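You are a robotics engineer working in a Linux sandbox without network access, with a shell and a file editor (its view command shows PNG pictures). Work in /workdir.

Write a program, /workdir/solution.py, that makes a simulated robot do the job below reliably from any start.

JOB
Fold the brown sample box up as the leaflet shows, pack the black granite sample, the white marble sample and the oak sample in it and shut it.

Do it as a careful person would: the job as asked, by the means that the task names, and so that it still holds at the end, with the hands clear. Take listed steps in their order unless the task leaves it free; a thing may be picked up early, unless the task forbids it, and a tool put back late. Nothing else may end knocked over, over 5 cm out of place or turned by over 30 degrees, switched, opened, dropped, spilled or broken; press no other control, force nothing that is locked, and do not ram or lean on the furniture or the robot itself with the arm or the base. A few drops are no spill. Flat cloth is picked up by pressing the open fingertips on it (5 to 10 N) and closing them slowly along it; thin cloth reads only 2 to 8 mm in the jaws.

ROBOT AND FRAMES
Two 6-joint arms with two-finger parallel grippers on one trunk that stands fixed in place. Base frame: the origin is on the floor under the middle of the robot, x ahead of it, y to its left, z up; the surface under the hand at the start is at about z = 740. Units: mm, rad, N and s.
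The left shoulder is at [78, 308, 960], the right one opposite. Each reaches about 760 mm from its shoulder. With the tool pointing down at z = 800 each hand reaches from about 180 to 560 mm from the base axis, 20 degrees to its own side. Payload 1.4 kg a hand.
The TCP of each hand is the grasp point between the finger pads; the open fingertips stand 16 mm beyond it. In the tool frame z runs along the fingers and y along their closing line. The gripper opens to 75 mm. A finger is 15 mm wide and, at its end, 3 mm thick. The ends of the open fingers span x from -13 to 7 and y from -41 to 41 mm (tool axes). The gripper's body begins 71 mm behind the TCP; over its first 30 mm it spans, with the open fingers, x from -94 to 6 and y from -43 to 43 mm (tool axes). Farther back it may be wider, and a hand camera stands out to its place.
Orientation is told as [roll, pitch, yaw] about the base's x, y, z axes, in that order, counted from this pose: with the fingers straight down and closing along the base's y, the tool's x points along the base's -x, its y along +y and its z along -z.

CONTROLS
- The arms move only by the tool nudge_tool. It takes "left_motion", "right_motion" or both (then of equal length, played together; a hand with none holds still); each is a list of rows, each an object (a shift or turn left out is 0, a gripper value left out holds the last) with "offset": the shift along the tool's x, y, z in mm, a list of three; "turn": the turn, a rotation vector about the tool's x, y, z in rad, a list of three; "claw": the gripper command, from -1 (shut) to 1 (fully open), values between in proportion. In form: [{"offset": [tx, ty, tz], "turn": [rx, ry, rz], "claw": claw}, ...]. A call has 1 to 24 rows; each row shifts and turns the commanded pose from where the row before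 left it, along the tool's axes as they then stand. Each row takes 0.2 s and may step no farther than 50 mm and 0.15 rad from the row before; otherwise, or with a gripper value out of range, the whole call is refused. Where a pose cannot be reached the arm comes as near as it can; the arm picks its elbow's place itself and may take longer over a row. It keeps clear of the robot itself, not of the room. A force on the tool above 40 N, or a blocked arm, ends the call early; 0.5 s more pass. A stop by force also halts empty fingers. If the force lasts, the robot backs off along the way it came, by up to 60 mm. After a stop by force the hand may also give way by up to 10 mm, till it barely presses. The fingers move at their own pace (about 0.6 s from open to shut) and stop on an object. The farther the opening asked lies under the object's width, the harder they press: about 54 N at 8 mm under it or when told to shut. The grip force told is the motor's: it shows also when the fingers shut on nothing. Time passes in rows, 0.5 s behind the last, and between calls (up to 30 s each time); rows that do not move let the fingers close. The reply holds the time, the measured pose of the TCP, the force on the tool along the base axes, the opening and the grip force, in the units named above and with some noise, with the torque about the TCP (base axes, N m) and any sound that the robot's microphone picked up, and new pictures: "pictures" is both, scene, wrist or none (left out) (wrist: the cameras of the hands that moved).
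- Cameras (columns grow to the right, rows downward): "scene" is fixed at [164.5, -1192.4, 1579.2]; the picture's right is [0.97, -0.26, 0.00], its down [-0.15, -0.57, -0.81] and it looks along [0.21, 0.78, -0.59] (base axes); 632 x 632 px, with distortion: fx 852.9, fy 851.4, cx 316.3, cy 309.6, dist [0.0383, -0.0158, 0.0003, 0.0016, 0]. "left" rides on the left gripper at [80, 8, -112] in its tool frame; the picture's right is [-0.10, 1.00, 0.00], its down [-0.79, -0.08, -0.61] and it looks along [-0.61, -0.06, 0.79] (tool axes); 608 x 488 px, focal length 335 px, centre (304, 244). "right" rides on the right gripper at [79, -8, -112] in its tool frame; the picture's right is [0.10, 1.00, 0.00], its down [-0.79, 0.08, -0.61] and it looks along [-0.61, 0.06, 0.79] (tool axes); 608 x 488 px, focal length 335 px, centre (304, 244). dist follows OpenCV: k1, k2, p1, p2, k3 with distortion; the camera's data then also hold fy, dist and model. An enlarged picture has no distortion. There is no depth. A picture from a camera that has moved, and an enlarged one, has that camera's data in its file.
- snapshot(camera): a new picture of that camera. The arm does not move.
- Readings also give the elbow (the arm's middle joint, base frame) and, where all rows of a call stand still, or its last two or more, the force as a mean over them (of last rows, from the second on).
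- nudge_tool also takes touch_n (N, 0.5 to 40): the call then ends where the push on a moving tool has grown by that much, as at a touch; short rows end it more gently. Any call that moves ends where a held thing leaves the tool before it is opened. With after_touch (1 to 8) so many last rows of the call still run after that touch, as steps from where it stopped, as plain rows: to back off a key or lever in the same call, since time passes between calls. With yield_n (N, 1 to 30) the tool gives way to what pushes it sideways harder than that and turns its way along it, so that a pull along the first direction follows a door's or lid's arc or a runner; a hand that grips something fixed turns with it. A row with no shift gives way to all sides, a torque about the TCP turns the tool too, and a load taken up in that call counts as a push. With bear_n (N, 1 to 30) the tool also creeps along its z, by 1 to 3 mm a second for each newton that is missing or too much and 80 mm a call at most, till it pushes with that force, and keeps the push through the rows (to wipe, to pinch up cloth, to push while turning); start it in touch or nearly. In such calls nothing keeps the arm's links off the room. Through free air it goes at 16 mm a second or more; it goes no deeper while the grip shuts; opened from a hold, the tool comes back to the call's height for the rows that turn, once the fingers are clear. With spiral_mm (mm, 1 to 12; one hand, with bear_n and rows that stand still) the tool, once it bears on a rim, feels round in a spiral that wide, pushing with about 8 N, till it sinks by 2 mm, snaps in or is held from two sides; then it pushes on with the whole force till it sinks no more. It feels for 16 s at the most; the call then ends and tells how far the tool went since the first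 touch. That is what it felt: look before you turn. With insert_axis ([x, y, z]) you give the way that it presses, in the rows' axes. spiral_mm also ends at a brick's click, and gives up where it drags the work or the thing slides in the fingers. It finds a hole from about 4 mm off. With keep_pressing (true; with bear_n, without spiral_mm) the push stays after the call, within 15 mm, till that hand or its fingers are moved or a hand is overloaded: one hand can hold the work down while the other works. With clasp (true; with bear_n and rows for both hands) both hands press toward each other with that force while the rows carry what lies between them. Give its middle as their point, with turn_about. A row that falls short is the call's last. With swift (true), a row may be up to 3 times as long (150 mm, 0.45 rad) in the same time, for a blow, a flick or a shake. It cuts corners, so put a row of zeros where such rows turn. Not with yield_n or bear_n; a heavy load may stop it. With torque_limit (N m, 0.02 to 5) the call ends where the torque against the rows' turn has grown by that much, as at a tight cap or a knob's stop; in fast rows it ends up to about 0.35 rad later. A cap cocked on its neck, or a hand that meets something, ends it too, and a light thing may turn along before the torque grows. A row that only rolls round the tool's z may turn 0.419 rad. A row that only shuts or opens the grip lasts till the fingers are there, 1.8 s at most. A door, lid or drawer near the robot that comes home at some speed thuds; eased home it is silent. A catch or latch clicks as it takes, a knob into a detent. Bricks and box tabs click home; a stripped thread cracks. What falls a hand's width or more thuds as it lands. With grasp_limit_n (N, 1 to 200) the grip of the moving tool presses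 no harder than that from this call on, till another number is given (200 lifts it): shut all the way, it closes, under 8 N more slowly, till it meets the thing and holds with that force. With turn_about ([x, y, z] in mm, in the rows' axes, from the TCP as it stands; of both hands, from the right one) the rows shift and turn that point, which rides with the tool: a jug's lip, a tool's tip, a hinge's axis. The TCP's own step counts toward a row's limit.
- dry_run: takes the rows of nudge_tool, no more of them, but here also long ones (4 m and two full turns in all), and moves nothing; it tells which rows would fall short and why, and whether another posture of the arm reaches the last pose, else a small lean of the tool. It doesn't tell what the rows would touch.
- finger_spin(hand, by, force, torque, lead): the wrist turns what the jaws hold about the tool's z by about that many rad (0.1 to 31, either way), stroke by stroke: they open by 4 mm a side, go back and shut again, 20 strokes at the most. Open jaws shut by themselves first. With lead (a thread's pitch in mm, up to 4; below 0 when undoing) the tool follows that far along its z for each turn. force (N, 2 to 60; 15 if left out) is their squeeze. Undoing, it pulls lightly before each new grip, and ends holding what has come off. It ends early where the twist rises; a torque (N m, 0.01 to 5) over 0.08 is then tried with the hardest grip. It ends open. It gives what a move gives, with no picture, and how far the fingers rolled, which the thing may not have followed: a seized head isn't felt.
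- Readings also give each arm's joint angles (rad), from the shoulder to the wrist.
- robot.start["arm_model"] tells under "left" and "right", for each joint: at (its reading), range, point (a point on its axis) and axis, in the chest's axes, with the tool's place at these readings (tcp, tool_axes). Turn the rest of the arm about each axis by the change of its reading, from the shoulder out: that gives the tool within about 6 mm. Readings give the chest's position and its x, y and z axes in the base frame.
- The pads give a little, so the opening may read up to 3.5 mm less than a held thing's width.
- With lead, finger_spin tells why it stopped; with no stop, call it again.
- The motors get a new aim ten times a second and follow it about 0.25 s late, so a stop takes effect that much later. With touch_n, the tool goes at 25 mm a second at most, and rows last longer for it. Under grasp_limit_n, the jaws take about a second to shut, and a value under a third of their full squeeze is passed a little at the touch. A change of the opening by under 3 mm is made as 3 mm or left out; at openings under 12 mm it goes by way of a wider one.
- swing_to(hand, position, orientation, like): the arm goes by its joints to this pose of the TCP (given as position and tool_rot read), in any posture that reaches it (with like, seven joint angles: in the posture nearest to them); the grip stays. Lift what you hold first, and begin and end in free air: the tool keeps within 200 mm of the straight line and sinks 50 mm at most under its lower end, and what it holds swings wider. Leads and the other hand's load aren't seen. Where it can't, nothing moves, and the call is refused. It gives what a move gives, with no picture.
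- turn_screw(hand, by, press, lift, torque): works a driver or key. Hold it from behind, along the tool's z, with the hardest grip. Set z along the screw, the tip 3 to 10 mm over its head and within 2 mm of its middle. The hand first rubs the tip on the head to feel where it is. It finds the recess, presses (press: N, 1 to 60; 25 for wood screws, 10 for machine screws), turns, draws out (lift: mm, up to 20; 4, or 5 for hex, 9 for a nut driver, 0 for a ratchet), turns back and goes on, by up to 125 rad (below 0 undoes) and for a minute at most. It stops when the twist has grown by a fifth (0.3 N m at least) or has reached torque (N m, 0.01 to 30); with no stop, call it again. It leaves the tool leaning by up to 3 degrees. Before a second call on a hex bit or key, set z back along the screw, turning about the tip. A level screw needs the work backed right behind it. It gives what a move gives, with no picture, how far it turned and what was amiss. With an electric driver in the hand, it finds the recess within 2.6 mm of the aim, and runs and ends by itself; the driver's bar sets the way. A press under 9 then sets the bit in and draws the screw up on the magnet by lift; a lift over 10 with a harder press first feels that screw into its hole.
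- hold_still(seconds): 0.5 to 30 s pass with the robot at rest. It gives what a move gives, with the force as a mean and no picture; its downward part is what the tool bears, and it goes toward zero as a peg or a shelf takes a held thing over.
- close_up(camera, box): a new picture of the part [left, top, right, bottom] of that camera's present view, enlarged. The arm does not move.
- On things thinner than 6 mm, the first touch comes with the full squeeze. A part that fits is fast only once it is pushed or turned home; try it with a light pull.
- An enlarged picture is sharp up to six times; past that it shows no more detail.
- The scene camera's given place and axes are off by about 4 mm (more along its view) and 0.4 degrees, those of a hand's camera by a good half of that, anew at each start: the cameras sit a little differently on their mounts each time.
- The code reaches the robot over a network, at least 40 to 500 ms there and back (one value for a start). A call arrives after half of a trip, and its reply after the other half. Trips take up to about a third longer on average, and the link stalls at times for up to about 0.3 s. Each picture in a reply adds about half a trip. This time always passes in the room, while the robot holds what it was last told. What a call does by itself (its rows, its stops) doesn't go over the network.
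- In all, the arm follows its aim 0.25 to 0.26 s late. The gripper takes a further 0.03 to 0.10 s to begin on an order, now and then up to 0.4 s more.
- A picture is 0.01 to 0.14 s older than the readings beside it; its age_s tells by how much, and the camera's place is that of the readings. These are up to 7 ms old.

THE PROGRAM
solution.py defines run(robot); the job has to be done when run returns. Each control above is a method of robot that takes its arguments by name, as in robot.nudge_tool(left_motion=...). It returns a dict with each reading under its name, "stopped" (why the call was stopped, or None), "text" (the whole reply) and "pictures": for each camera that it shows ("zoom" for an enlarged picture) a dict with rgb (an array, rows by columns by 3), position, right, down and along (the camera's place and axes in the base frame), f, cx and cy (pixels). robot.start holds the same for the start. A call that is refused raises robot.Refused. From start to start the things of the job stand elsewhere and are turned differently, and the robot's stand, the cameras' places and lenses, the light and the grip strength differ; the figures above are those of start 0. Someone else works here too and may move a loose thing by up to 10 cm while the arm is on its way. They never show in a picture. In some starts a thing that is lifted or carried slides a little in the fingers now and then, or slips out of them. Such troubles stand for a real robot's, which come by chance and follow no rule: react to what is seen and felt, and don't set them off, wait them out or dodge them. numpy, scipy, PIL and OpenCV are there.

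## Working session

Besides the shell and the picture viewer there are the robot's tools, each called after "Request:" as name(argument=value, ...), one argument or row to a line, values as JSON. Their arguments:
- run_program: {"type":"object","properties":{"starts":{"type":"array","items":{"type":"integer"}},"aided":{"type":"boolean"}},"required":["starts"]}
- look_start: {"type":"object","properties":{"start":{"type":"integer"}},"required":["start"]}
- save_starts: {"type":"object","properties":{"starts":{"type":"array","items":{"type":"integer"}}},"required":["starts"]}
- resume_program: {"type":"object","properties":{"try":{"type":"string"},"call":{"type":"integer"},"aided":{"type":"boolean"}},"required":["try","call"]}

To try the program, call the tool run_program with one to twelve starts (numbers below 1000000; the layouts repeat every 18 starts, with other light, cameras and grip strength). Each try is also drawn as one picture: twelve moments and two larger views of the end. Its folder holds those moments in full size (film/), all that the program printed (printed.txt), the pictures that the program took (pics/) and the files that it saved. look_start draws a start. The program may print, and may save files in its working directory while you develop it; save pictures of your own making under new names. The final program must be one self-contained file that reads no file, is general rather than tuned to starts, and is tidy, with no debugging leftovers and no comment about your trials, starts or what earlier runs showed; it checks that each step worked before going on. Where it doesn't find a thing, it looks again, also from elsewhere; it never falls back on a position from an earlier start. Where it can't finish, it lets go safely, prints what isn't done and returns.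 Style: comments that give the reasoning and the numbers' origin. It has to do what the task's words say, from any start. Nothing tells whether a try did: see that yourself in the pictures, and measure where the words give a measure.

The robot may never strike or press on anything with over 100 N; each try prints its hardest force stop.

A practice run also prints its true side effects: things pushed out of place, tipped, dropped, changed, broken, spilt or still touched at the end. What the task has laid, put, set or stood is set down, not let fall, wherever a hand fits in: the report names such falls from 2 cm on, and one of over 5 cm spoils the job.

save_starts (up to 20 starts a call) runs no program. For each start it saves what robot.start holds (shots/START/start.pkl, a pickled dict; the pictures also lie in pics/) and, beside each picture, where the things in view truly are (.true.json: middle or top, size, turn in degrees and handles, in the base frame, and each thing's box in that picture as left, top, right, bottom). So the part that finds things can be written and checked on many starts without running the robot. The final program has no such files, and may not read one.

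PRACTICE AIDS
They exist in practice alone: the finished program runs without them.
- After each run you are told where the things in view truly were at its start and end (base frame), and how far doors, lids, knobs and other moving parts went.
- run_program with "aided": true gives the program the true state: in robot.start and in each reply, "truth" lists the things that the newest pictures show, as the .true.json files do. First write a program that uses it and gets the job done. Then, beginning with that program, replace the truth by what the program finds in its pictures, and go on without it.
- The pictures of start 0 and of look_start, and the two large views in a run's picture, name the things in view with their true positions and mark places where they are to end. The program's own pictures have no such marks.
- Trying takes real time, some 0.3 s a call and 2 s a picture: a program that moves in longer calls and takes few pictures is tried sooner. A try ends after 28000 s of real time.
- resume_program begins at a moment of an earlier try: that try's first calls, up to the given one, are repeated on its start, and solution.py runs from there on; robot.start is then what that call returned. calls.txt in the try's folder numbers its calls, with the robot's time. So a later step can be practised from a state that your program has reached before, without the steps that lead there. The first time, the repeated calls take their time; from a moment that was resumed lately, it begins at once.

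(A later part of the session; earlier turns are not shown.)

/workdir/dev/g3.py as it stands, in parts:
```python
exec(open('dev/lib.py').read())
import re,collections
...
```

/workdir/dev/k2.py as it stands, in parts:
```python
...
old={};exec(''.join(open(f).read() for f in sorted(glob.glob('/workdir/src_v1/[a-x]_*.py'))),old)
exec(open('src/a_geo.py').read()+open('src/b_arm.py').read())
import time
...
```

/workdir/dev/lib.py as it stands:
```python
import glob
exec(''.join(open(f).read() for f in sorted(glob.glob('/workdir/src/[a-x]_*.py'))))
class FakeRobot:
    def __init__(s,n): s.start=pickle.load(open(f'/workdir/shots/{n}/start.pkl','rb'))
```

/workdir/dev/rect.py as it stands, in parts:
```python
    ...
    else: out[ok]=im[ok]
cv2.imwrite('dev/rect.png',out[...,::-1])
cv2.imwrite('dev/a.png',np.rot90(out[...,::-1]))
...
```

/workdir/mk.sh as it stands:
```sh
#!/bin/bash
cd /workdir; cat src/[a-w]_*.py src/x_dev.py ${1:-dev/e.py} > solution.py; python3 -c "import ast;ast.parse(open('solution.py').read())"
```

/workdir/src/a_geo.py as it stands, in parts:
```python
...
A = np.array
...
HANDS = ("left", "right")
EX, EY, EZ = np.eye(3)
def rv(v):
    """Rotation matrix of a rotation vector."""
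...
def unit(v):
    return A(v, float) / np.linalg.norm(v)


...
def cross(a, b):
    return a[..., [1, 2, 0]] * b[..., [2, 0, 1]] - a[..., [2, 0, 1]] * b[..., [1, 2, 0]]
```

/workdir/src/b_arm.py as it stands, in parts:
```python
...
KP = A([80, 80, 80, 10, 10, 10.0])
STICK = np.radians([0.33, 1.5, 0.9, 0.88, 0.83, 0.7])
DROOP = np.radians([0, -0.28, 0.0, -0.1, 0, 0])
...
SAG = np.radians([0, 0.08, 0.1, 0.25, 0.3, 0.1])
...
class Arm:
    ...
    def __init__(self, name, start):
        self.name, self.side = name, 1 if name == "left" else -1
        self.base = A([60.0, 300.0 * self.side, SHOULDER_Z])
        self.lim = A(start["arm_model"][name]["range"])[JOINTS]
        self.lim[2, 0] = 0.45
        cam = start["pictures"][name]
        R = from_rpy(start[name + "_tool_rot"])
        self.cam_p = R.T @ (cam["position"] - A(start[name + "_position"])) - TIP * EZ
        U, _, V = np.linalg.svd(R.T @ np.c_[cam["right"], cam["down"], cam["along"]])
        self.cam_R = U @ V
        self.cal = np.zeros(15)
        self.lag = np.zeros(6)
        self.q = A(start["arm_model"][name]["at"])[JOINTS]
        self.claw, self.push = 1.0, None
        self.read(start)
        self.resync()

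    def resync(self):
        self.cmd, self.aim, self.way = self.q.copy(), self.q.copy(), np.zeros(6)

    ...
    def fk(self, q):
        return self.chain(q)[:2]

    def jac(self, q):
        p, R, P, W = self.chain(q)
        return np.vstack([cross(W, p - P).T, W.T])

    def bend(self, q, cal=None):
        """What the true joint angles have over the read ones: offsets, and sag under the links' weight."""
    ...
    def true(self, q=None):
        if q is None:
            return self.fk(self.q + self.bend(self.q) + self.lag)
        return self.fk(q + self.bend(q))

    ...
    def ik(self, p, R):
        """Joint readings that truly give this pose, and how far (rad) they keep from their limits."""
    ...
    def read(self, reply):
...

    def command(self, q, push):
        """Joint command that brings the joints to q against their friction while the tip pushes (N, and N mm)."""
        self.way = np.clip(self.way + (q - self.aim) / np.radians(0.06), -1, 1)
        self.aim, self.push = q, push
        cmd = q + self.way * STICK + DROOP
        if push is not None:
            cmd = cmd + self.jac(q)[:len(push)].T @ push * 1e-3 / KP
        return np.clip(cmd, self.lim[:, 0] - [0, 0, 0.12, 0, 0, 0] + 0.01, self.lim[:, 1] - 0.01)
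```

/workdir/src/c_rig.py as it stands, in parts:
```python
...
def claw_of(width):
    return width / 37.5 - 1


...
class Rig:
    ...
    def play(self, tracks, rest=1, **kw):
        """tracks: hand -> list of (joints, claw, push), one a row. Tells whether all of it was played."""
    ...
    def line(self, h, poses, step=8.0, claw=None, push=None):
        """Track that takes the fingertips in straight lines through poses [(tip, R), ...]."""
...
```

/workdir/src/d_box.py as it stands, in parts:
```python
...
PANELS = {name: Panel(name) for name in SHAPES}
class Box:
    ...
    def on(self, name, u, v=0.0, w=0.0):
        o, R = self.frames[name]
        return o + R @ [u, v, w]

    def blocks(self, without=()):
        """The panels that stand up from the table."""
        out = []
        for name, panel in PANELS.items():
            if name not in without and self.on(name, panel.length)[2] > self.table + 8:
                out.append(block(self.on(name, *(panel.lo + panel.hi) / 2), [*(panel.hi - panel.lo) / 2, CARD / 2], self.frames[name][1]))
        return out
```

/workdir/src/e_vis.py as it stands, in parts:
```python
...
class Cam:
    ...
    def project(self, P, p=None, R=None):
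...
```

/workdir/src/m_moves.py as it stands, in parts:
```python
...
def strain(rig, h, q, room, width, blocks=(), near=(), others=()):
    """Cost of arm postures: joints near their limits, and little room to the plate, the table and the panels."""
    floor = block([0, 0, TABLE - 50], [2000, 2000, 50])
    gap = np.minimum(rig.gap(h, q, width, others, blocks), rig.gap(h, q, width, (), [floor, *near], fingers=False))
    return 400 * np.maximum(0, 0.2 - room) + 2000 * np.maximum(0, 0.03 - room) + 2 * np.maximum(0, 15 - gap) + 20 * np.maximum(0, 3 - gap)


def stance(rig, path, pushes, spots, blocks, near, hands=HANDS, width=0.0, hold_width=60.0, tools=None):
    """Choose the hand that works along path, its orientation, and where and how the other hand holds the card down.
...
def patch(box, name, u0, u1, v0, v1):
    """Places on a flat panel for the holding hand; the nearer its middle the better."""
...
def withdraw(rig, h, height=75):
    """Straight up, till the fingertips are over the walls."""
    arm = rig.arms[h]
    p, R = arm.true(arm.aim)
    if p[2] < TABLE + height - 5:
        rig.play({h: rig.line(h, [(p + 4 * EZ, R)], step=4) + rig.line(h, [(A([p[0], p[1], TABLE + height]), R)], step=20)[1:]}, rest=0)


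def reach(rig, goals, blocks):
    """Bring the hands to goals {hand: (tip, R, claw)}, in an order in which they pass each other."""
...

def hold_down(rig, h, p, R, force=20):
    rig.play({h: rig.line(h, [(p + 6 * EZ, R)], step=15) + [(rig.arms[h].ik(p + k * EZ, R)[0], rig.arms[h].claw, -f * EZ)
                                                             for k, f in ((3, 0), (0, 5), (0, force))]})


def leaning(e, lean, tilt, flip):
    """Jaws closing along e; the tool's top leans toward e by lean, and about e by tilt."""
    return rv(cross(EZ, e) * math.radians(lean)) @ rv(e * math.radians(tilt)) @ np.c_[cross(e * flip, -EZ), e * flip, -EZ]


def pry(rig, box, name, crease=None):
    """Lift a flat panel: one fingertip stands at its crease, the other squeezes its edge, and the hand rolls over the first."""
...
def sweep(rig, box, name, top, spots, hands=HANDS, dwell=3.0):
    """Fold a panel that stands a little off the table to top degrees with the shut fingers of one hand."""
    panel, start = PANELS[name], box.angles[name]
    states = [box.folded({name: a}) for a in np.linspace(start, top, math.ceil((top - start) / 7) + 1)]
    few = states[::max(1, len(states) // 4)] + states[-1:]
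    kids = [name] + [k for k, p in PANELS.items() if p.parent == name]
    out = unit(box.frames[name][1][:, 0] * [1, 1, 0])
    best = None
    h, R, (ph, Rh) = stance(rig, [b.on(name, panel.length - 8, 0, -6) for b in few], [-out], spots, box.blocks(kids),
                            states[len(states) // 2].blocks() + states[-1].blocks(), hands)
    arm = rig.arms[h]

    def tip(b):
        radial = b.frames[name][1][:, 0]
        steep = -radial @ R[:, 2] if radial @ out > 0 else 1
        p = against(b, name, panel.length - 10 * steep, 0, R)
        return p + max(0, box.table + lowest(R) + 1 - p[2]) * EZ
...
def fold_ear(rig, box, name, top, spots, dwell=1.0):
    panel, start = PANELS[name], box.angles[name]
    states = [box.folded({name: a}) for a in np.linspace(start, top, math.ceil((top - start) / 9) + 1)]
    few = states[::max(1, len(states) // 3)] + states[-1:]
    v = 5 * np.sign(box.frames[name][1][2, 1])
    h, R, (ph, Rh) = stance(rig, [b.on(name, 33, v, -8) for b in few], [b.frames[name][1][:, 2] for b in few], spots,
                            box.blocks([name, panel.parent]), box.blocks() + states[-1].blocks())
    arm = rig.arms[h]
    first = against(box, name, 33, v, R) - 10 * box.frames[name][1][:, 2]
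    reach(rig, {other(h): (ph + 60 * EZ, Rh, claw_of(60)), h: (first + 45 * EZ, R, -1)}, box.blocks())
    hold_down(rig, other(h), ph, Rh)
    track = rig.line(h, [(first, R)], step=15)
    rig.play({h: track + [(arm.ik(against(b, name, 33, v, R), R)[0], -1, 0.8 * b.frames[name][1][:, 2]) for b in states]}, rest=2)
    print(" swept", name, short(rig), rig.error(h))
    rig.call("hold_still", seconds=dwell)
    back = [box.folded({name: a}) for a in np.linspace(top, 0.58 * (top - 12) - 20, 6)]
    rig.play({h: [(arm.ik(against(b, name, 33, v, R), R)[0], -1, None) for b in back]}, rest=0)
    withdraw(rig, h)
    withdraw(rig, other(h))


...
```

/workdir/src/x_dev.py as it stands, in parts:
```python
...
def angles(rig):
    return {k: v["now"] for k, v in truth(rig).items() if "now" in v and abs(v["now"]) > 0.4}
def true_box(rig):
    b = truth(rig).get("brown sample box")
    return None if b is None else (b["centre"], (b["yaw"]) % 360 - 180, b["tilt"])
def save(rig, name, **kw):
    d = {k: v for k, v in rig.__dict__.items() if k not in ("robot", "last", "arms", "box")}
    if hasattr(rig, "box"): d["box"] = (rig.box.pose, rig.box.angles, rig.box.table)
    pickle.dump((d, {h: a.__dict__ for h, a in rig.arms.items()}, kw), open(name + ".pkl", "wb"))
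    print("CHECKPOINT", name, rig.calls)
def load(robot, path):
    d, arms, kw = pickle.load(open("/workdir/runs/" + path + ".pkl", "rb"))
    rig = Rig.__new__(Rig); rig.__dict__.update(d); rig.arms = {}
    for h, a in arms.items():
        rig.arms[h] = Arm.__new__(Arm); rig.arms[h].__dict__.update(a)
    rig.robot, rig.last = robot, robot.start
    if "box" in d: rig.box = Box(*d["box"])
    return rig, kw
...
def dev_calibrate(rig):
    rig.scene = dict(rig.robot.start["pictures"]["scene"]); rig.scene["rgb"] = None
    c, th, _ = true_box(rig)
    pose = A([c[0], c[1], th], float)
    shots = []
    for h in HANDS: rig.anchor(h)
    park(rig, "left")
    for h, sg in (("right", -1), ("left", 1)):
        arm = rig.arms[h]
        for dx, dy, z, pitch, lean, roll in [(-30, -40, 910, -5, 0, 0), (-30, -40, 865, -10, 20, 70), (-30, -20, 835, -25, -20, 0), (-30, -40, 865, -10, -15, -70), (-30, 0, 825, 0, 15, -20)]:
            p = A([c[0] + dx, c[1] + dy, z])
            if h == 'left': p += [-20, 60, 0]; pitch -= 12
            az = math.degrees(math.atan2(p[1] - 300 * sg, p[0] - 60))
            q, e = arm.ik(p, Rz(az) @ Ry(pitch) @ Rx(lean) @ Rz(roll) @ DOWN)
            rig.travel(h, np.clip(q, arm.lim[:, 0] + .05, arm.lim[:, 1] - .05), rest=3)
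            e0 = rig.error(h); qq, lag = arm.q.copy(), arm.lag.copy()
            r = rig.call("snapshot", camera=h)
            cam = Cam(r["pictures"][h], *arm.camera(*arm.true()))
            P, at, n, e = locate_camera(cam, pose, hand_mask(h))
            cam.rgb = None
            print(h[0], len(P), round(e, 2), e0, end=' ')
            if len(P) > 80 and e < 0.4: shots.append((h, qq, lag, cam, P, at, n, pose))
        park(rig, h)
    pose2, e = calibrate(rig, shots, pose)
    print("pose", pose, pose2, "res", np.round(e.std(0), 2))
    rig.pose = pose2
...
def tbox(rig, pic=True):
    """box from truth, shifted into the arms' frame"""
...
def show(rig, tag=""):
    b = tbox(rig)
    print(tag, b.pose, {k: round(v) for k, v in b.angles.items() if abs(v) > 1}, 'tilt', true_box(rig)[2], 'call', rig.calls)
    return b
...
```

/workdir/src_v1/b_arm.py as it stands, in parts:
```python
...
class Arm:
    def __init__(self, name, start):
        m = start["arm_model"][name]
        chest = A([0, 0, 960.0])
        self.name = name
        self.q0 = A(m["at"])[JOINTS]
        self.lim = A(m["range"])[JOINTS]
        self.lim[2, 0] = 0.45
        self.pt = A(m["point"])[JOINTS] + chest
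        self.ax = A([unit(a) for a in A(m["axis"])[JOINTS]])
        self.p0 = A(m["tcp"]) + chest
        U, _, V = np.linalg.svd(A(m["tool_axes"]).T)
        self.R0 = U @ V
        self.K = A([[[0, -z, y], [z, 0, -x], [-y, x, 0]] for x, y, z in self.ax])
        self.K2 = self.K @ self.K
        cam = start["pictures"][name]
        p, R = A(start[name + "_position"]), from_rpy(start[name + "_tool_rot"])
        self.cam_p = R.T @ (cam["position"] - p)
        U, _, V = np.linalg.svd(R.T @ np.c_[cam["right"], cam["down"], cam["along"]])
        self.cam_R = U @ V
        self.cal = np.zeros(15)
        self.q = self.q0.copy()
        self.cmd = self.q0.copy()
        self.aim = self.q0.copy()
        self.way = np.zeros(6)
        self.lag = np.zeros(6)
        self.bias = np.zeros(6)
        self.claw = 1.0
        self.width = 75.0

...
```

View /workdir/dev/scenes0.png

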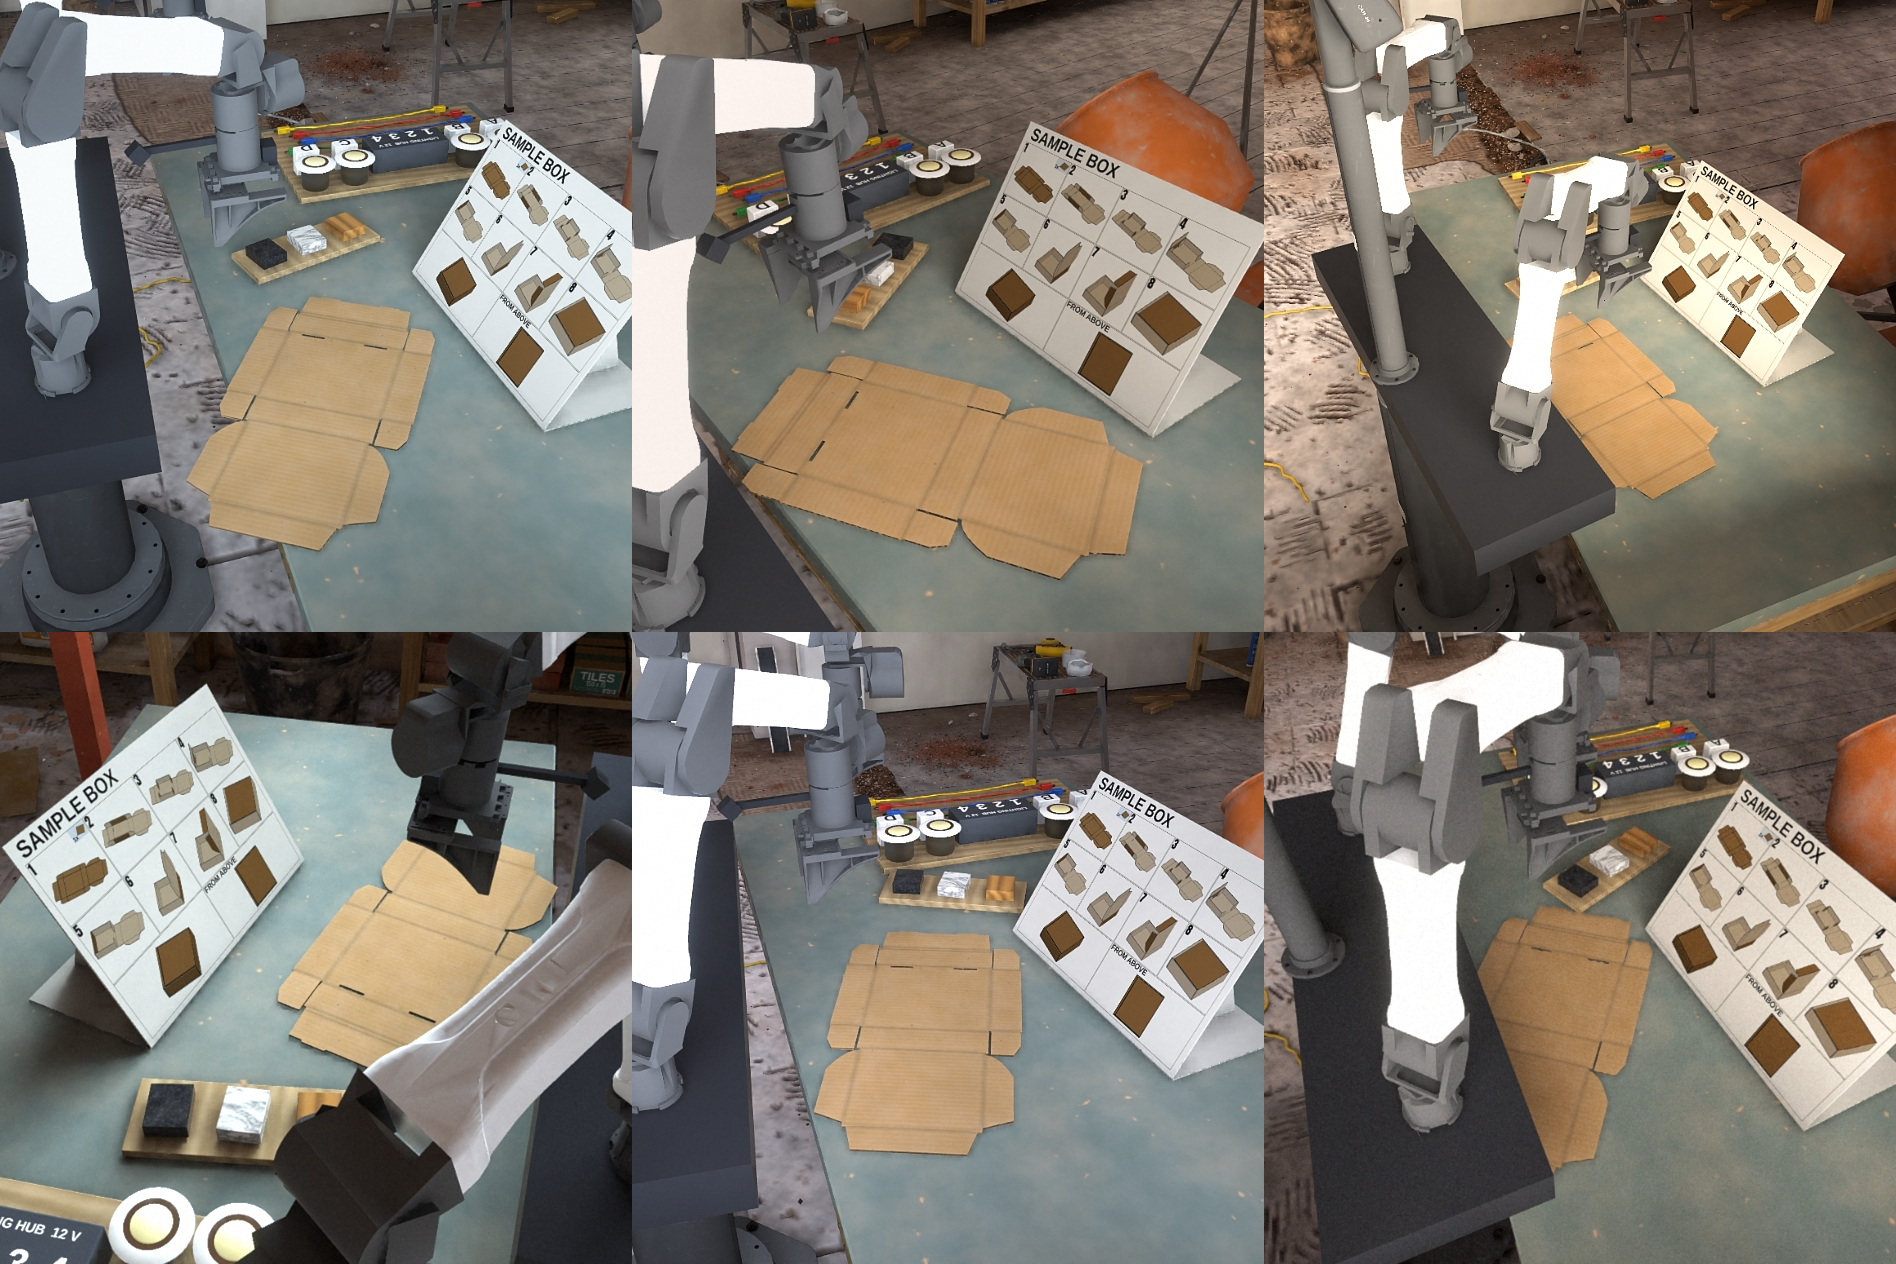

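```bash
cd /workdir && cat > dev/r2.py <<'EOF'
exec(open('dev/lib.py').read())
ims=[]
xs=np.arange(780,120,-2.4); ys=np.arange(460,-620,-2.4)
P=np.stack([*np.meshgrid(xs,ys,indexing='ij'),np.full((len(xs),len(ys)),740.)],-1)
for s in range(18):
    st=FakeRobot(s).start; cam=Cam(st['pictures']['scene'])
    uv=cam.project(P).astype(np.float32)-0.5
    im=cv2.remap(cam.rgb,uv[...,0],uv[...,1],cv2.INTER_LINEAR)
    for x in range(200,800,100): cv2.line(im,(0,int((780-x)/2.4)),(999,int((780-x)/2.4)),(255,0,0) if x==500 else (255,255,0),1)
    for y in range(-600,500,200): cv2.line(im,(int((460-y)/2.4),0),(int((460-y)/2.4),999),(255,0,0) if y==0 else (255,255,0),1)
    cv2.putText(im,str(s),(400,25),0,0.8,(0,255,255),2)
    ims.append(im)
ims+= [im*0]*2
cv2.imwrite('dev/rect.png',np.vstack([np.hstack(ims[i:i+4]) for i in range(0,20,4)])[...,::-1])
EOF
python3 dev/r2.py
```

```text
(no output)
```

View /workdir/dev/rect.png

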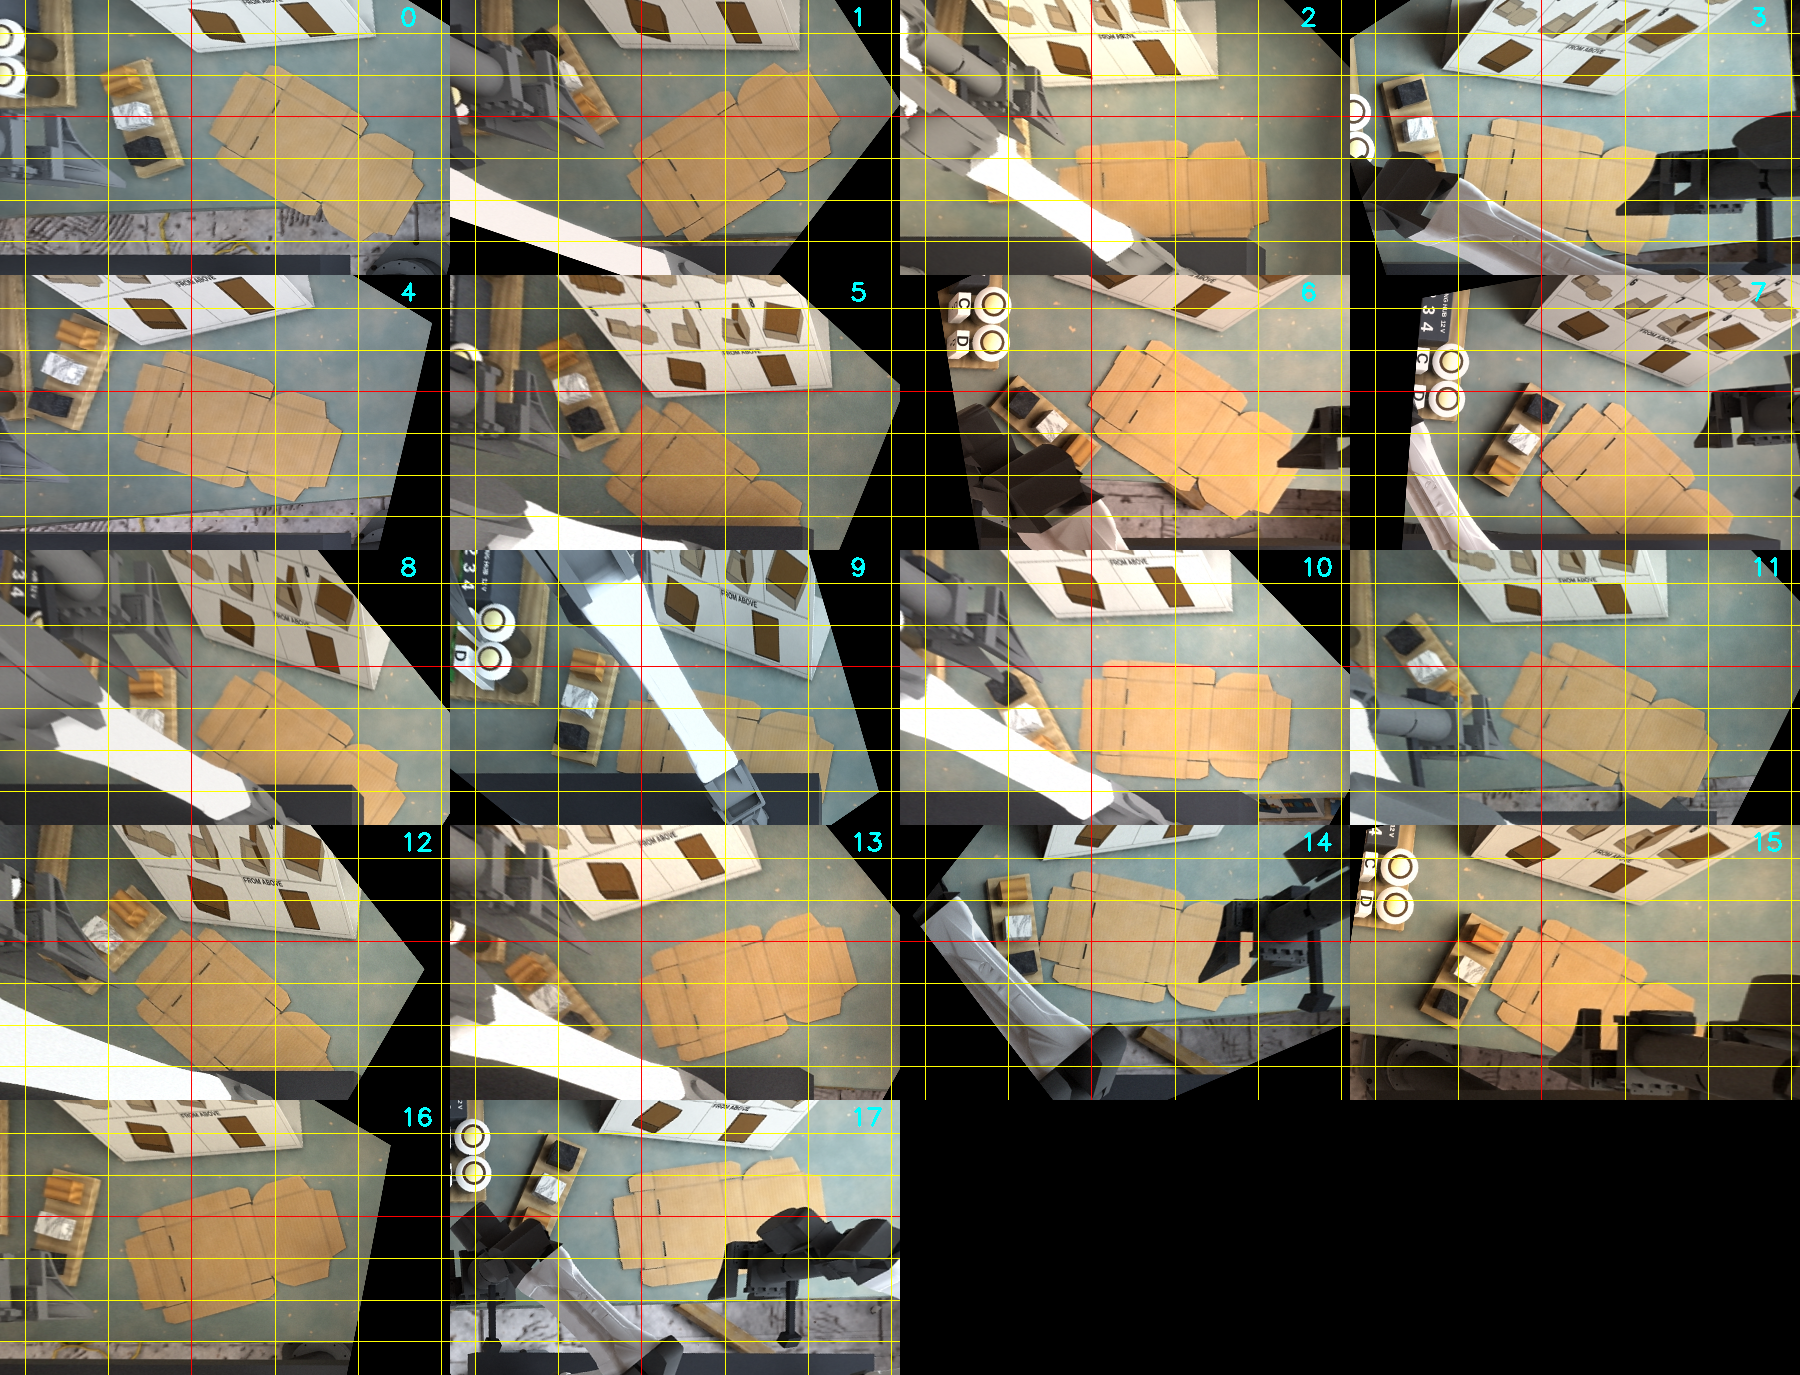

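```bash
cd /workdir
python3 - <<'EOF'
s=open('src/m_moves.py').read()
s=s.replace("""    h, R, (ph, Rh) = stance(rig, [b.on(name, panel.length - 8, 0, -6) for b in few], [-out]""","""    h, R, (ph, Rh) = stance(rig, [box.on(name, panel.length) + 15 * out + 50 * EZ] + [b.on(name, panel.length - 8, 0, -6) for b in few], [-out]""")
s=s.replace("""    h, R, (ph, Rh) = stance(rig, [b.on(name, 33, v, -8) for b in few],""","""    h, R, (ph, Rh) = stance(rig, [box.on(name, 33, v, -15) + 45 * EZ] + [b.on(name, 33, v, -8) for b in few],""")
open('src/m_moves.py','w').write(s)
EOF
cat > dev/e.py <<'EOF'
def run(robot):
    rig=Rig(robot)
    c,th,_=true_box(rig)
    dev_calibrate(rig)
    rig.delta=np.r_[rig.pose-[c[0],c[1],th],-1]
    box=show(rig)
    save(rig,'cal')
    for name in ('far side','near side'):
        for k in range(4):
            h,held=pry(rig,box,name)
            box=tbox(rig)
            if box.angles[name]>11: break
        sweep(rig,box,name,140,patch(box,'base',-55,55,-45,45))
        box=show(rig)
    save(rig,'b')
    for name in ('far front ear','near front ear','far back ear','near back ear'):
        fold_ear(rig,box,name,150,patch(box,'base',*((-70,0) if 'front' in name else (0,70)),-45,45))
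        box=tbox(rig)
    show(rig)
    save(rig,'c')
EOF
./mk.sh
```

```text
(no output)
```

Request:
run_program(
  starts=[16],
  aided=true,
)

```text
start 16: the program crashed; ended at 165 s after 85 calls; force stops 0; side effects: none; picture: runs/027_start16/film.png
truly, at the start (base frame, mm): brown sample box middle [401.0, -45.0, 741.0], turned -164.0 degrees; black granite sample middle [381.0, 309.0, 762.0], turned -100.0 degrees; brown sample box inside top [402.0, -46.0, 743.0], turned -164.0 degrees; white marble sample middle [464.0, 290.0, 762.0], turned -107.0 degrees; oak sample middle [547.0, 270.0, 762.0], turned -101.0 degrees; sample board middle [464.0, 290.0, 746.0], turned -103.0 degrees; brown sample box right front ear middle [261.0, 27.0, 741.0], turned to -0.0 degrees (shut 90.0, open 0.0); brown sample box right side middle [291.0, -76.0, 741.0], turned to 0.0 degrees (shut 90.0, open 0.0); brown sample box inner wall middle [358.0, 108.0, 741.0], turned to 0.0 degrees (shut 90.0, open 0.0); brown sample box front wall middle [373.0, 57.0, 741.0], turned to -0.0 degrees (shut 90.0, open 0.0); brown sample box wall top middle [365.0, 82.0, 741.0], turned to -0.0 degrees (shut 90.0, open 0.0); brown sample box left front ear middle [483.0, 90.0, 741.0], turned to -0.0 degrees (shut 90.0, open 0.0); brown sample box right back ear middle [319.0, -177.0, 741.0], turned to 0.0 degrees (shut 90.0, open 0.0); brown sample box back wall middle [430.0, -146.0, 741.0], turned to -0.0 degrees (shut 90.0, open 0.0); brown sample box left side middle [512.0, -13.0, 741.0], turned to 0.0 degrees (shut 90.0, open 0.0); brown sample box right lid wing middle [357.0, -274.0, 741.0], turned to 0.0 degrees (shut 90.0, open 0.0)
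truly, at the end (base frame, mm): brown sample box middle [361.0, -52.0, 742.0], turned -161.0 degrees; black granite sample middle [381.0, 309.0, 762.0], turned -100.0 degrees; brown sample box inside top [362.0, -54.0, 743.0], turned -161.0 degrees; white marble sample middle [464.0, 290.0, 762.0], turned -107.0 degrees; oak sample middle [547.0, 270.0, 762.0], turned -101.0 degrees; brown sample box right side middle [253.0, -90.0, 747.0], turned to 14.5 degrees (shut 90.0, open 0.0); brown sample box left side middle [470.0, -14.0, 742.0], turned to 0.4 degrees (shut 90.0, open 0.0); brown sample box front wall middle [327.0, 47.0, 742.0], turned to 0.0 degrees (shut 90.0, open 0.0); brown sample box right back ear middle [288.0, -189.0, 747.0], turned to 0.0 degrees (shut 90.0, open 0.0); brown sample box left front ear middle [435.0, 87.0, 742.0], turned to 0.2 degrees (shut 90.0, open 0.0); brown sample box wall top middle [318.0, 73.0, 742.0], turned to -0.0 degrees (shut 90.0, open 0.0); brown sample box right front ear middle [218.0, 11.0, 747.0], turned to 0.0 degrees (shut 90.0, open 0.0); brown sample box inner wall middle [309.0, 97.0, 742.0], turned to -0.0 degrees (shut 90.0, open 0.0); brown sample box back wall middle [396.0, -152.0, 742.0], turned to 0.0 degrees (shut 90.0, open 0.0); brown sample box left back ear middle [504.0, -113.0, 742.0], turned to 0.7 degrees (shut 90.0, open 0.0); brown sample box right lid wing middle [331.0, -284.0, 742.0], turned to 0.0 degrees (shut 90.0, open 0.0)
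truly, parts that move: brown sample box right front ear turns from 90 (shut) to 0 (open) degrees: -0 at the start, -0 to -0 on the way, 0 at the end; brown sample box right side turns from 90 (shut) to 0 (open) degrees: 0 at the start, 0 to 40.8 on the way, 14.5 at the end; brown sample box inner wall turns from 90 (shut) to 0 (open) degrees: 0 at the start, 0 to 0 on the way, -0 at the end; brown sample box front wall turns from 90 (shut) to 0 (open) degrees: -0 at the start, -0 to 0.1 on the way, 0 at the end; brown sample box wall top turns from 90 (shut) to 0 (open) degrees: -0 at the start, -0 to -0 on the way, -0 at the end; brown sample box left front ear turns from 90 (shut) to 0 (open) degrees: -0 at the start, -0 to 0.2 on the way, 0.2 at the end; brown sample box right back ear turns from 90 (shut) to 0 (open) degrees: 0 at the start, 0 to 0 on the way, 0 at the end; brown sample box back wall turns from 90 (shut) to 0 (open) degrees: -0 at the start, -0 to -0 on the way, 0 at the end
r 237 0.16 [ 1.4 -1.8 -0.1] r 193 0.1 [0.7 1.2 1.7] r 158 0.12 [-0.1 -0.5 -0.9] r 241 0.27 [-1.7  1.3 -0. ] r 164 0.19 [-1.7 -0.7 -0.1] l 243 0.12 [-6.1 -3.9 -1.7] l 211 0.17 [0.2 0.1 0.4] l 224 0.11 [-0.1  0.4  0.6] l 266 0.19 [-0.3  0.7 -1.5] l 218 0.2 [-1.1  0.6 -0.6] pose [401. -45.  16.] [403.4 -41.7  16.8] res [0.9 0.8 0.6 0.7 0.9 1.2]
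 [403.4 -41.7  16.7] {} tilt 0 call 26
CHECKPOINT cal 26
pry far side (np.float64(16.0), 'left', (20, -20, 1, -38))
 pried 30.0 0.0 26.4 False None
pry far side (np.float64(7.892682958606805), 'right', (0, 10, 1, -38))
REACH right [496.5  -5.7 746.4] [25.3 76.1 25.5 82.9 80.9 98.8]
 pried 31.8 0.0 38.5 False None
pry far side (np.float64(0.0), 'right', (0, 0, 1, -38))
 pried 43.5 9.0 0.1 False None
pry far side (np.float64(0.0), 'right', (0, 0, 1, -38))
 pried 35.2 0.0 0.5 False None
stance left 17 [ 9.2  5.7 29.2]
 swept far side None [-20.8   5.5 -13.7]
 [365.4 -48.7  19.8] {} tilt 0 call 73
pry near side (np.float64(2.0), 'left', (-20, 0, -1, -38))
 pried 43.2 42.2 19.3 True 40.8
stance right 11 [ 5.9  5.2 30.9]
TEXT 85 ["right hand out of reach, approached as far as the arm can: row 13 (row 13: the arm would meet the robot's body; short by 4.0 mm and 0.017 rad)"]
Traceback (most recent call last):
  File "solution.py", line 949, in run
    sweep(rig,box,name,140,patch(box,'base',-55,55,-45,45))
    ~~~~~^^^^^^^^^^^^^^^^^^^^^^^^^^^^^^^^^^^^^^^^^^^^^^^^^^
  File "solution.py", line 769, in sweep
    reach(rig, {other(h): (ph + 60 * EZ, Rh, claw_of(60)), h: (first + 55 * EZ, R, -1)}, box.blocks())
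    ~~~~~^^^^^^^^^^^^^^^^^^^^^^^^^^^^^^^^^^^^^^^^^^^^^^^^^^^^^^^^^^^^^^^^^^^^^^^^^^^^^^^^^^^^^^^^^^^^^
  File "solution.py", line 691, in reach
    rig.travel(h, qs[h], goals[h][2], blocks, rest=0)
    ~~~~~~~~~~^^^^^^^^^^^^^^^^^^^^^^^^^^^^^^^^^^^^^^^
  File "solution.py", line 377, in travel
    return self.play({h: track}, rest=rest)
           ~~~~~~~~~^^^^^^^^^^^^^^^^^^^^^^^
  File "solution.py", line 306, in play
    raise Failed("the move was cut short")
<run_path>.Failed: the move was cut short
```

```bash
cd /workdir && cat > dev/e.py <<'EOF'
def pry2(rig, box, name, lean0=2.5, seat=22, cpress=14, squeeze=11, rpress=24, inside=5, share=0.6, hands=HANDS):
    panel = PANELS[name]
    o, Rp = box.frames[name]
    e = unit(Rp[:, 0] * [1, 1, 0])
    length = panel.length
    vm = (panel.lo[1]+panel.hi[1])/2
    def pose(v, lean, tilt, flip, width):
        R = leaning(e, lean, tilt, flip)
        return o + v * Rp[:, 1] - inside * e + flip * R[:, 1] * width / 2 + (1.5 + 6.4 * abs(R[2, 0])) * EZ, R
    best = None
    for h in hands:
        options = [(v, tilt, flip, end) for v in (-20, 0, 20) for tilt in range(-25, 26, 5) for flip in (1, -1) for end in (-38, -33, -28)]
        poses = [[pose(v, lean, tilt, flip, length + 15) for lean in (lean0, end)] for v, tilt, flip, end in options]
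        q, room = rig.arms[h].ik(A([[p for p, R in o] for o in poses]), A([[R for p, R in o] for o in poses]))
        cost = strain(rig, h, q, room, length + 20, box.blocks(without=[name])).max(1)
        cost += A([0.1 * abs(v) + 0.7 * abs(tilt) + 3 * (38 + end) for v, tilt, flip, end in options])
        if best is None or cost.min() < best[0]:
            best = cost.min(), h, options[cost.argmin()]
    _, h, (v, tilt, flip, end) = best
    arm = rig.arms[h]
    def row(lean, width, claw, press, share):
        p, R = pose(v, lean, tilt, flip, width)
        return arm.ik(p, R)[0], claw, np.r_[-press * EZ, cross(flip * R[:, 1] * width / 2, share * press * EZ)]
    def state():
        p,R=arm.true(); a=p-flip*R[:,1]*arm.width/2; b=p+flip*R[:,1]*arm.width/2
        return 'w%.0f g%.0f u%.1f z%.1f/%.1f f%.0f|'%(arm.width,arm.grip,(a-o)@e,a[2]-box.table-6.4*abs(R[2,0]),b[2]-box.table-6.4*abs(R[2,0]),arm.force[2])
    wide = min(length + inside + 8, 75)
    p, R = pose(v, lean0, tilt, flip, wide)
    reach(rig, {h: (p + 60 * EZ, R, claw_of(wide))}, box.blocks())
    rig.play({h: rig.line(h, [(p + 6 * EZ, R)], step=15, claw=claw_of(wide)) + [row(lean0, wide, claw_of(wide), f, 0) for f in (3, 10, seat)]})
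    s=state()
    rig.play({h: [row(lean0, w, -1, cpress, share) for w in np.linspace(wide, length + inside, 4)]}, rest=5, grasp_limit_n=squeeze)
    s+=state()
    rig.play({h: [row(lean, length + inside, -1, rpress, 1.2) for lean in np.linspace(lean0, end, 9)]})
    s+=state()
    rig.play({h: [row(end, length + inside, claw_of(wide), 8, 1)]}, rest=2, grasp_limit_n=200)
    rig.play({h: [row(lean, wide, claw_of(wide), 4, 1) for lean in np.linspace(end, 0, 5)[1:]]}, rest=0)
    withdraw(rig, h, 45)
    b=tbox(rig)
    print(name,h[0],round(best[0]),best[2],s,b.angles[name],b.pose-box.pose)
def run(robot):
    rig,kw=load(robot,'027_start16/cal')
    for name in ('far side','near side','inner','near wing','flap'):
        pry2(rig,tbox(rig),name)
EOF
./mk.sh
```

```text
(no output)
```

Request:
resume_program(
  try="027_start16",
  call=26,
  aided=true,
)

```text
start 16: the program crashed; ended at 95 s after 24 calls; force stops 1, the hardest at 40 N; side effects: none; picture: runs/028_start16/film.png
truly, at the start (base frame, mm): brown sample box middle [401.0, -45.0, 741.0], turned -164.0 degrees; black granite sample middle [381.0, 309.0, 762.0], turned -100.0 degrees; brown sample box inside top [402.0, -46.0, 743.0], turned -164.0 degrees; white marble sample middle [464.0, 290.0, 762.0], turned -107.0 degrees; oak sample middle [547.0, 270.0, 762.0], turned -101.0 degrees; sample board middle [464.0, 290.0, 746.0], turned -103.0 degrees; brown sample box right front ear middle [261.0, 27.0, 741.0], turned to -0.0 degrees (shut 90.0, open 0.0); brown sample box right side middle [291.0, -76.0, 741.0], turned to 0.0 degrees (shut 90.0, open 0.0); brown sample box inner wall middle [358.0, 108.0, 741.0], turned to 0.0 degrees (shut 90.0, open 0.0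); brown sample box front wall middle [373.0, 57.0, 741.0], turned to -0.0 degrees (shut 90.0, open 0.0); brown sample box wall top middle [365.0, 82.0, 741.0], turned to -0.0 degrees (shut 90.0, open 0.0); brown sample box left front ear middle [483.0, 90.0, 741.0], turned to -0.0 degrees (shut 90.0, open 0.0); brown sample box right back ear middle [319.0, -177.0, 741.0], turned to 0.0 degrees (shut 90.0, open 0.0); brown sample box back wall middle [430.0, -146.0, 741.0], turned to -0.0 degrees (shut 90.0, open 0.0); brown sample box left side middle [512.0, -13.0, 741.0], turned to 0.0 degrees (shut 90.0, open 0.0); brown sample box right lid wing middle [357.0, -274.0, 741.0], turned to 0.0 degrees (shut 90.0, open 0.0)
truly, at the end (base frame, mm): brown sample box middle [385.0, -49.0, 742.0], turned -163.0 degrees; black granite sample middle [381.0, 309.0, 762.0], turned -100.0 degrees; brown sample box inside top [386.0, -51.0, 743.0], turned -163.0 degrees; white marble sample middle [464.0, 290.0, 762.0], turned -107.0 degrees; oak sample middle [547.0, 270.0, 762.0], turned -101.0 degrees; brown sample box inner wall middle [338.0, 102.0, 742.0], turned to -0.0 degrees (shut 90.0, open 0.0); brown sample box wall top middle [346.0, 77.0, 742.0], turned to 0.0 degrees (shut 90.0, open 0.0); brown sample box front wall middle [354.0, 51.0, 742.0], turned to 0.1 degrees (shut 90.0, open 0.0); brown sample box right front ear middle [244.0, 19.0, 747.0], turned to 0.0 degrees (shut 90.0, open 0.0); brown sample box left front ear middle [463.0, 88.0, 742.0], turned to 0.2 degrees (shut 90.0, open 0.0); brown sample box right side middle [276.0, -83.0, 747.0], turned to 13.3 degrees (shut 90.0, open 0.0); brown sample box left side middle [495.0, -15.0, 742.0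], turned to 0.0 degrees (shut 90.0, open 0.0); sample board middle [464.0, 290.0, 746.0], turned -103.0 degrees; brown sample box back wall middle [417.0, -149.0, 742.0], turned to 0.0 degrees (shut 90.0, open 0.0); brown sample box right back ear middle [308.0, -183.0, 747.0], turned to 0.0 degrees (shut 90.0, open 0.0); brown sample box left back ear middle [526.0, -114.0, 742.0], turned to 0.2 degrees (shut 90.0, open 0.0)
truly, parts that move: brown sample box right front ear turns from 90 (shut) to 0 (open) degrees: -0 at the start, -0 to -0 on the way, 0 at the end; brown sample box right side turns from 90 (shut) to 0 (open) degrees: 0 at the start, 0 to 40.9 on the way, 13.3 at the end; brown sample box inner wall turns from 90 (shut) to 0 (open) degrees: 0 at the start, 0 to 0 on the way, -0 at the end; brown sample box front wall turns from 90 (shut) to 0 (open) degrees: -0 at the start, -0 to 0.1 on the way, 0.1 at the end; brown sample box wall top turns from 90 (shut) to 0 (open) degrees: -0 at the start, -0 to -0 on the way, 0 at the end; brown sample box left front ear turns from 90 (shut) to 0 (open) degrees: -0 at the start, -0 to 0.2 on the way, 0.2 at the end; brown sample box right back ear turns from 90 (shut) to 0 (open) degrees: 0 at the start, 0 to 0 on the way, 0 at the end; brown sample box back wall turns from 90 (shut) to 0 (open) degrees: -0 at the start, -0 to -0 on the way, 0 at the end
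far side l 14 (0, -20, 1, -38) w58 g0 u-17.4 z-2.6/-6.9 f24|w22 g0 u12.7 z-1.7/-1.9 f8|w0 g13 u5.4 z-4.2/-4.2 f13| -0.0 [-14.   -4.    1.2]
near side l 4 (0, 5, -1, -38) w59 g0 u2.7 z0.7/-1.3 f25|w48 g7 u6.1 z2.5/0.7 f16|w43 g11 u5.7 z-0.4/26.4 f23| 13.3 [-2.   0.   0.3]
TEXT 50 ['stops so far: 1, the hardest at 40 N', 'stopped in row 7 (right hand): the force on the tool passed its limit at 40 N (the readings are from after the stop); the commanded pose is now the me']
Traceback (most recent call last):
  File "solution.py", line 980, in run
    pry2(rig,tbox(rig),name)
    ~~~~^^^^^^^^^^^^^^^^^^^^
  File "solution.py", line 966, in pry2
    rig.play({h: rig.line(h, [(p + 6 * EZ, R)], step=15, claw=claw_of(wide)) + [row(lean0, wide, claw_of(wide), f, 0) for f in (3, 10, seat)]})
    ~~~~~~~~^^^^^^^^^^^^^^^^^^^^^^^^^^^^^^^^^^^^^^^^^^^^^^^^^^^^^^^^^^^^^^^^^^^^^^^^^^^^^^^^^^^^^^^^^^^^^^^^^^^^^^^^^^^^^^^^^^^^^^^^^^^^^^^^^^^
  File "solution.py", line 306, in play
    raise Failed("the move was cut short")
<run_path>.Failed: the move was cut short
```

```bash
cd /workdir
python3 - <<'EOF'
s=open('src/b_arm.py').read()
old=s[s.index("    def command("):]
new='''    def load(self, q, push):
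        """Joint torques (N m) with which the tip pushes so (N, and N mm)."""
        return np.zeros(6) if push is None else self.jac(q)[:len(push)].T @ push * 1e-3

    def command(self, q, push):
        """Joint command that brings the joints to q against their friction while the tip pushes."""
        torque = self.load(q, push)
        flex = SAG * torque
        self.way = np.clip(self.way + (q + flex - self.aim - self.flex) / np.radians(0.06), -1, 1)
        self.aim, self.flex = q, flex
        cmd = q + flex + self.way * STICK + DROOP + torque / KP
        return np.clip(cmd, self.lim[:, 0] - [0, 0, 0.12, 0, 0, 0] + 0.01, self.lim[:, 1] - 0.01)
'''
s=s.replace(old,new)
s=s.replace("return self.fk(self.q + self.bend(self.q) + self.lag)","return self.fk(self.q + self.bend(self.q) + self.lag - self.flex)")
s=s.replace("self.cmd, self.aim, self.way = self.q.copy(), self.q.copy(), np.zeros(6)","self.cmd, self.aim, self.way, self.flex = self.q.copy(), self.q.copy(), np.zeros(6), np.zeros(6)")
s=s.replace("self.claw, self.push = 1.0, None","self.claw = 1.0")
open('src/b_arm.py','w').write(s)
s=open('src/x_dev.py').read()
s=s.replace("rig.arms[h].__dict__.update(a)","rig.arms[h].flex = np.zeros(6); rig.arms[h].__dict__.update(a)")
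open('src/x_dev.py','w').write(s)
s=open('src/m_moves.py').read()
old=s[s.index("def hold_down("):s.index("def leaning(")]
new='''def touch(rig, h, p, R, claw=None):
    """Set the fingertips down on what lies at p. A push given before they are down would swing the soft wrist aside."""
    rig.play({h: rig.line(h, [(p + 6 * EZ, R)], step=15, claw=claw) + [(rig.arms[h].ik(p + k * EZ, R)[0], rig.arms[h].claw if claw is None else claw, None)
                                                             for k in (3, 0, -2, -4)]})
    return rig.arms[h].true()


def hold_down(rig, h, p, R, force=16):
    arm = rig.arms[h]
    q = arm.ik(*touch(rig, h, p, R))[0]
    rig.play({h: [(q, arm.claw, -f * force * EZ) for f in (0.4, 0.7, 1)]}, rest=0)


'''
s=s.replace(old,new)
open('src/m_moves.py','w').write(s)
EOF
cat > dev/e.py <<'EOF'
import time
def pry2(rig, box, name, lean0=2.5, seat=16, cpress=12, squeeze=11, rpress=18, inside=5, share=0.6, hands=HANDS):
    panel = PANELS[name]
    o, Rp = box.frames[name]
    e = unit(Rp[:, 0] * [1, 1, 0])
    length = panel.length
    def pose(v, lean, tilt, flip, width):
        R = leaning(e, lean, tilt, flip)
        return o + v * Rp[:, 1] - inside * e + flip * R[:, 1] * width / 2 + (1.5 + 6.4 * abs(R[2, 0])) * EZ, R
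    best = None
    for h in hands:
        options = [(v, tilt, flip, end) for v in (-20, 0, 20) for tilt in range(-25, 26, 5) for flip in (1, -1) for end in (-38, -33, -28)]
        poses = [[pose(v, lean, tilt, flip, length + 15) for lean in (lean0, end)] for v, tilt, flip, end in options]
        q, room = rig.arms[h].ik(A([[p for p, R in o] for o in poses]), A([[R for p, R in o] for o in poses]))
        cost = strain(rig, h, q, room, length + 20, box.blocks(without=[name])).max(1)
        cost += A([0.1 * abs(v) + 0.7 * abs(tilt) + 3 * (38 + end) for v, tilt, flip, end in options])
        if best is None or cost.min() < best[0]:
            best = cost.min(), h, options[cost.argmin()]
    _, h, (v, tilt, flip, end) = best
    arm = rig.arms[h]
    def state():
        p,R=arm.true(); a=p-flip*R[:,1]*arm.width/2; b=p+flip*R[:,1]*arm.width/2
        return 'w%.0f g%.0f u%.1f z%.1f/%.1f f%.0f|'%(arm.width,arm.grip,(a-o)@e,a[2]-box.table-6.4*abs(R[2,0]),b[2]-box.table-6.4*abs(R[2,0]),arm.force[2])
    def row(lean, width, claw, press, share):
        R = rv(cross(EZ, e) * math.radians(lean)) @ R0
        half = flip * R[:, 1] * width / 2
        return arm.ik(a + half, R)[0], claw, np.r_[-press * EZ, cross(half, share * press * EZ)]
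    wide = min(length + inside + 11, 75)
    p, R = pose(v, lean0, tilt, flip, wide)
    reach(rig, {h: (p + 60 * EZ, R, claw_of(wide))}, box.blocks())
    p, R0 = touch(rig, h, p, R); a = p - flip * R0[:, 1] * arm.width / 2
    s=state()
    rig.play({h: [row(0, arm.width, claw_of(wide), f*seat, 0) for f in (.4, .7, 1)]})
    p, R0 = arm.true(); a = p - flip * R0[:, 1] * arm.width / 2
    s+=state()
    rig.play({h: [row(0, w, -1, cpress, share) for w in np.linspace(wide, length + inside, 4)]}, rest=3, grasp_limit_n=squeeze)
    s+=state()
    p, R0 = arm.true(); a = p - flip * R0[:, 1] * arm.width / 2; w=arm.width
    rig.play({h: [row(lean, w, -1, rpress, 1.2) for lean in np.linspace(0, end-lean0, 9)]})
    s+=state()
    rig.play({h: [row(end-lean0, w, claw_of(wide), 8, 1)]}, rest=2, grasp_limit_n=200)
    rig.play({h: [row(lean, wide, claw_of(wide), 4, 1) for lean in np.linspace(end, 0, 5)[1:]]}, rest=0)
    withdraw(rig, h, 45)
    b=tbox(rig)
    print(name,h[0],round(best[0]),best[2],s,b.angles[name],b.pose-box.pose)
def run(robot):
    rig,kw=load(robot,'027_start16/cal')
    t=time.time()
    for name in ('far side','near side','inner','near wing','flap'):
        pry2(rig,tbox(rig),name)
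    print(time.time()-t,time.process_time())
EOF
./mk.sh
```

```text
(no output)
```

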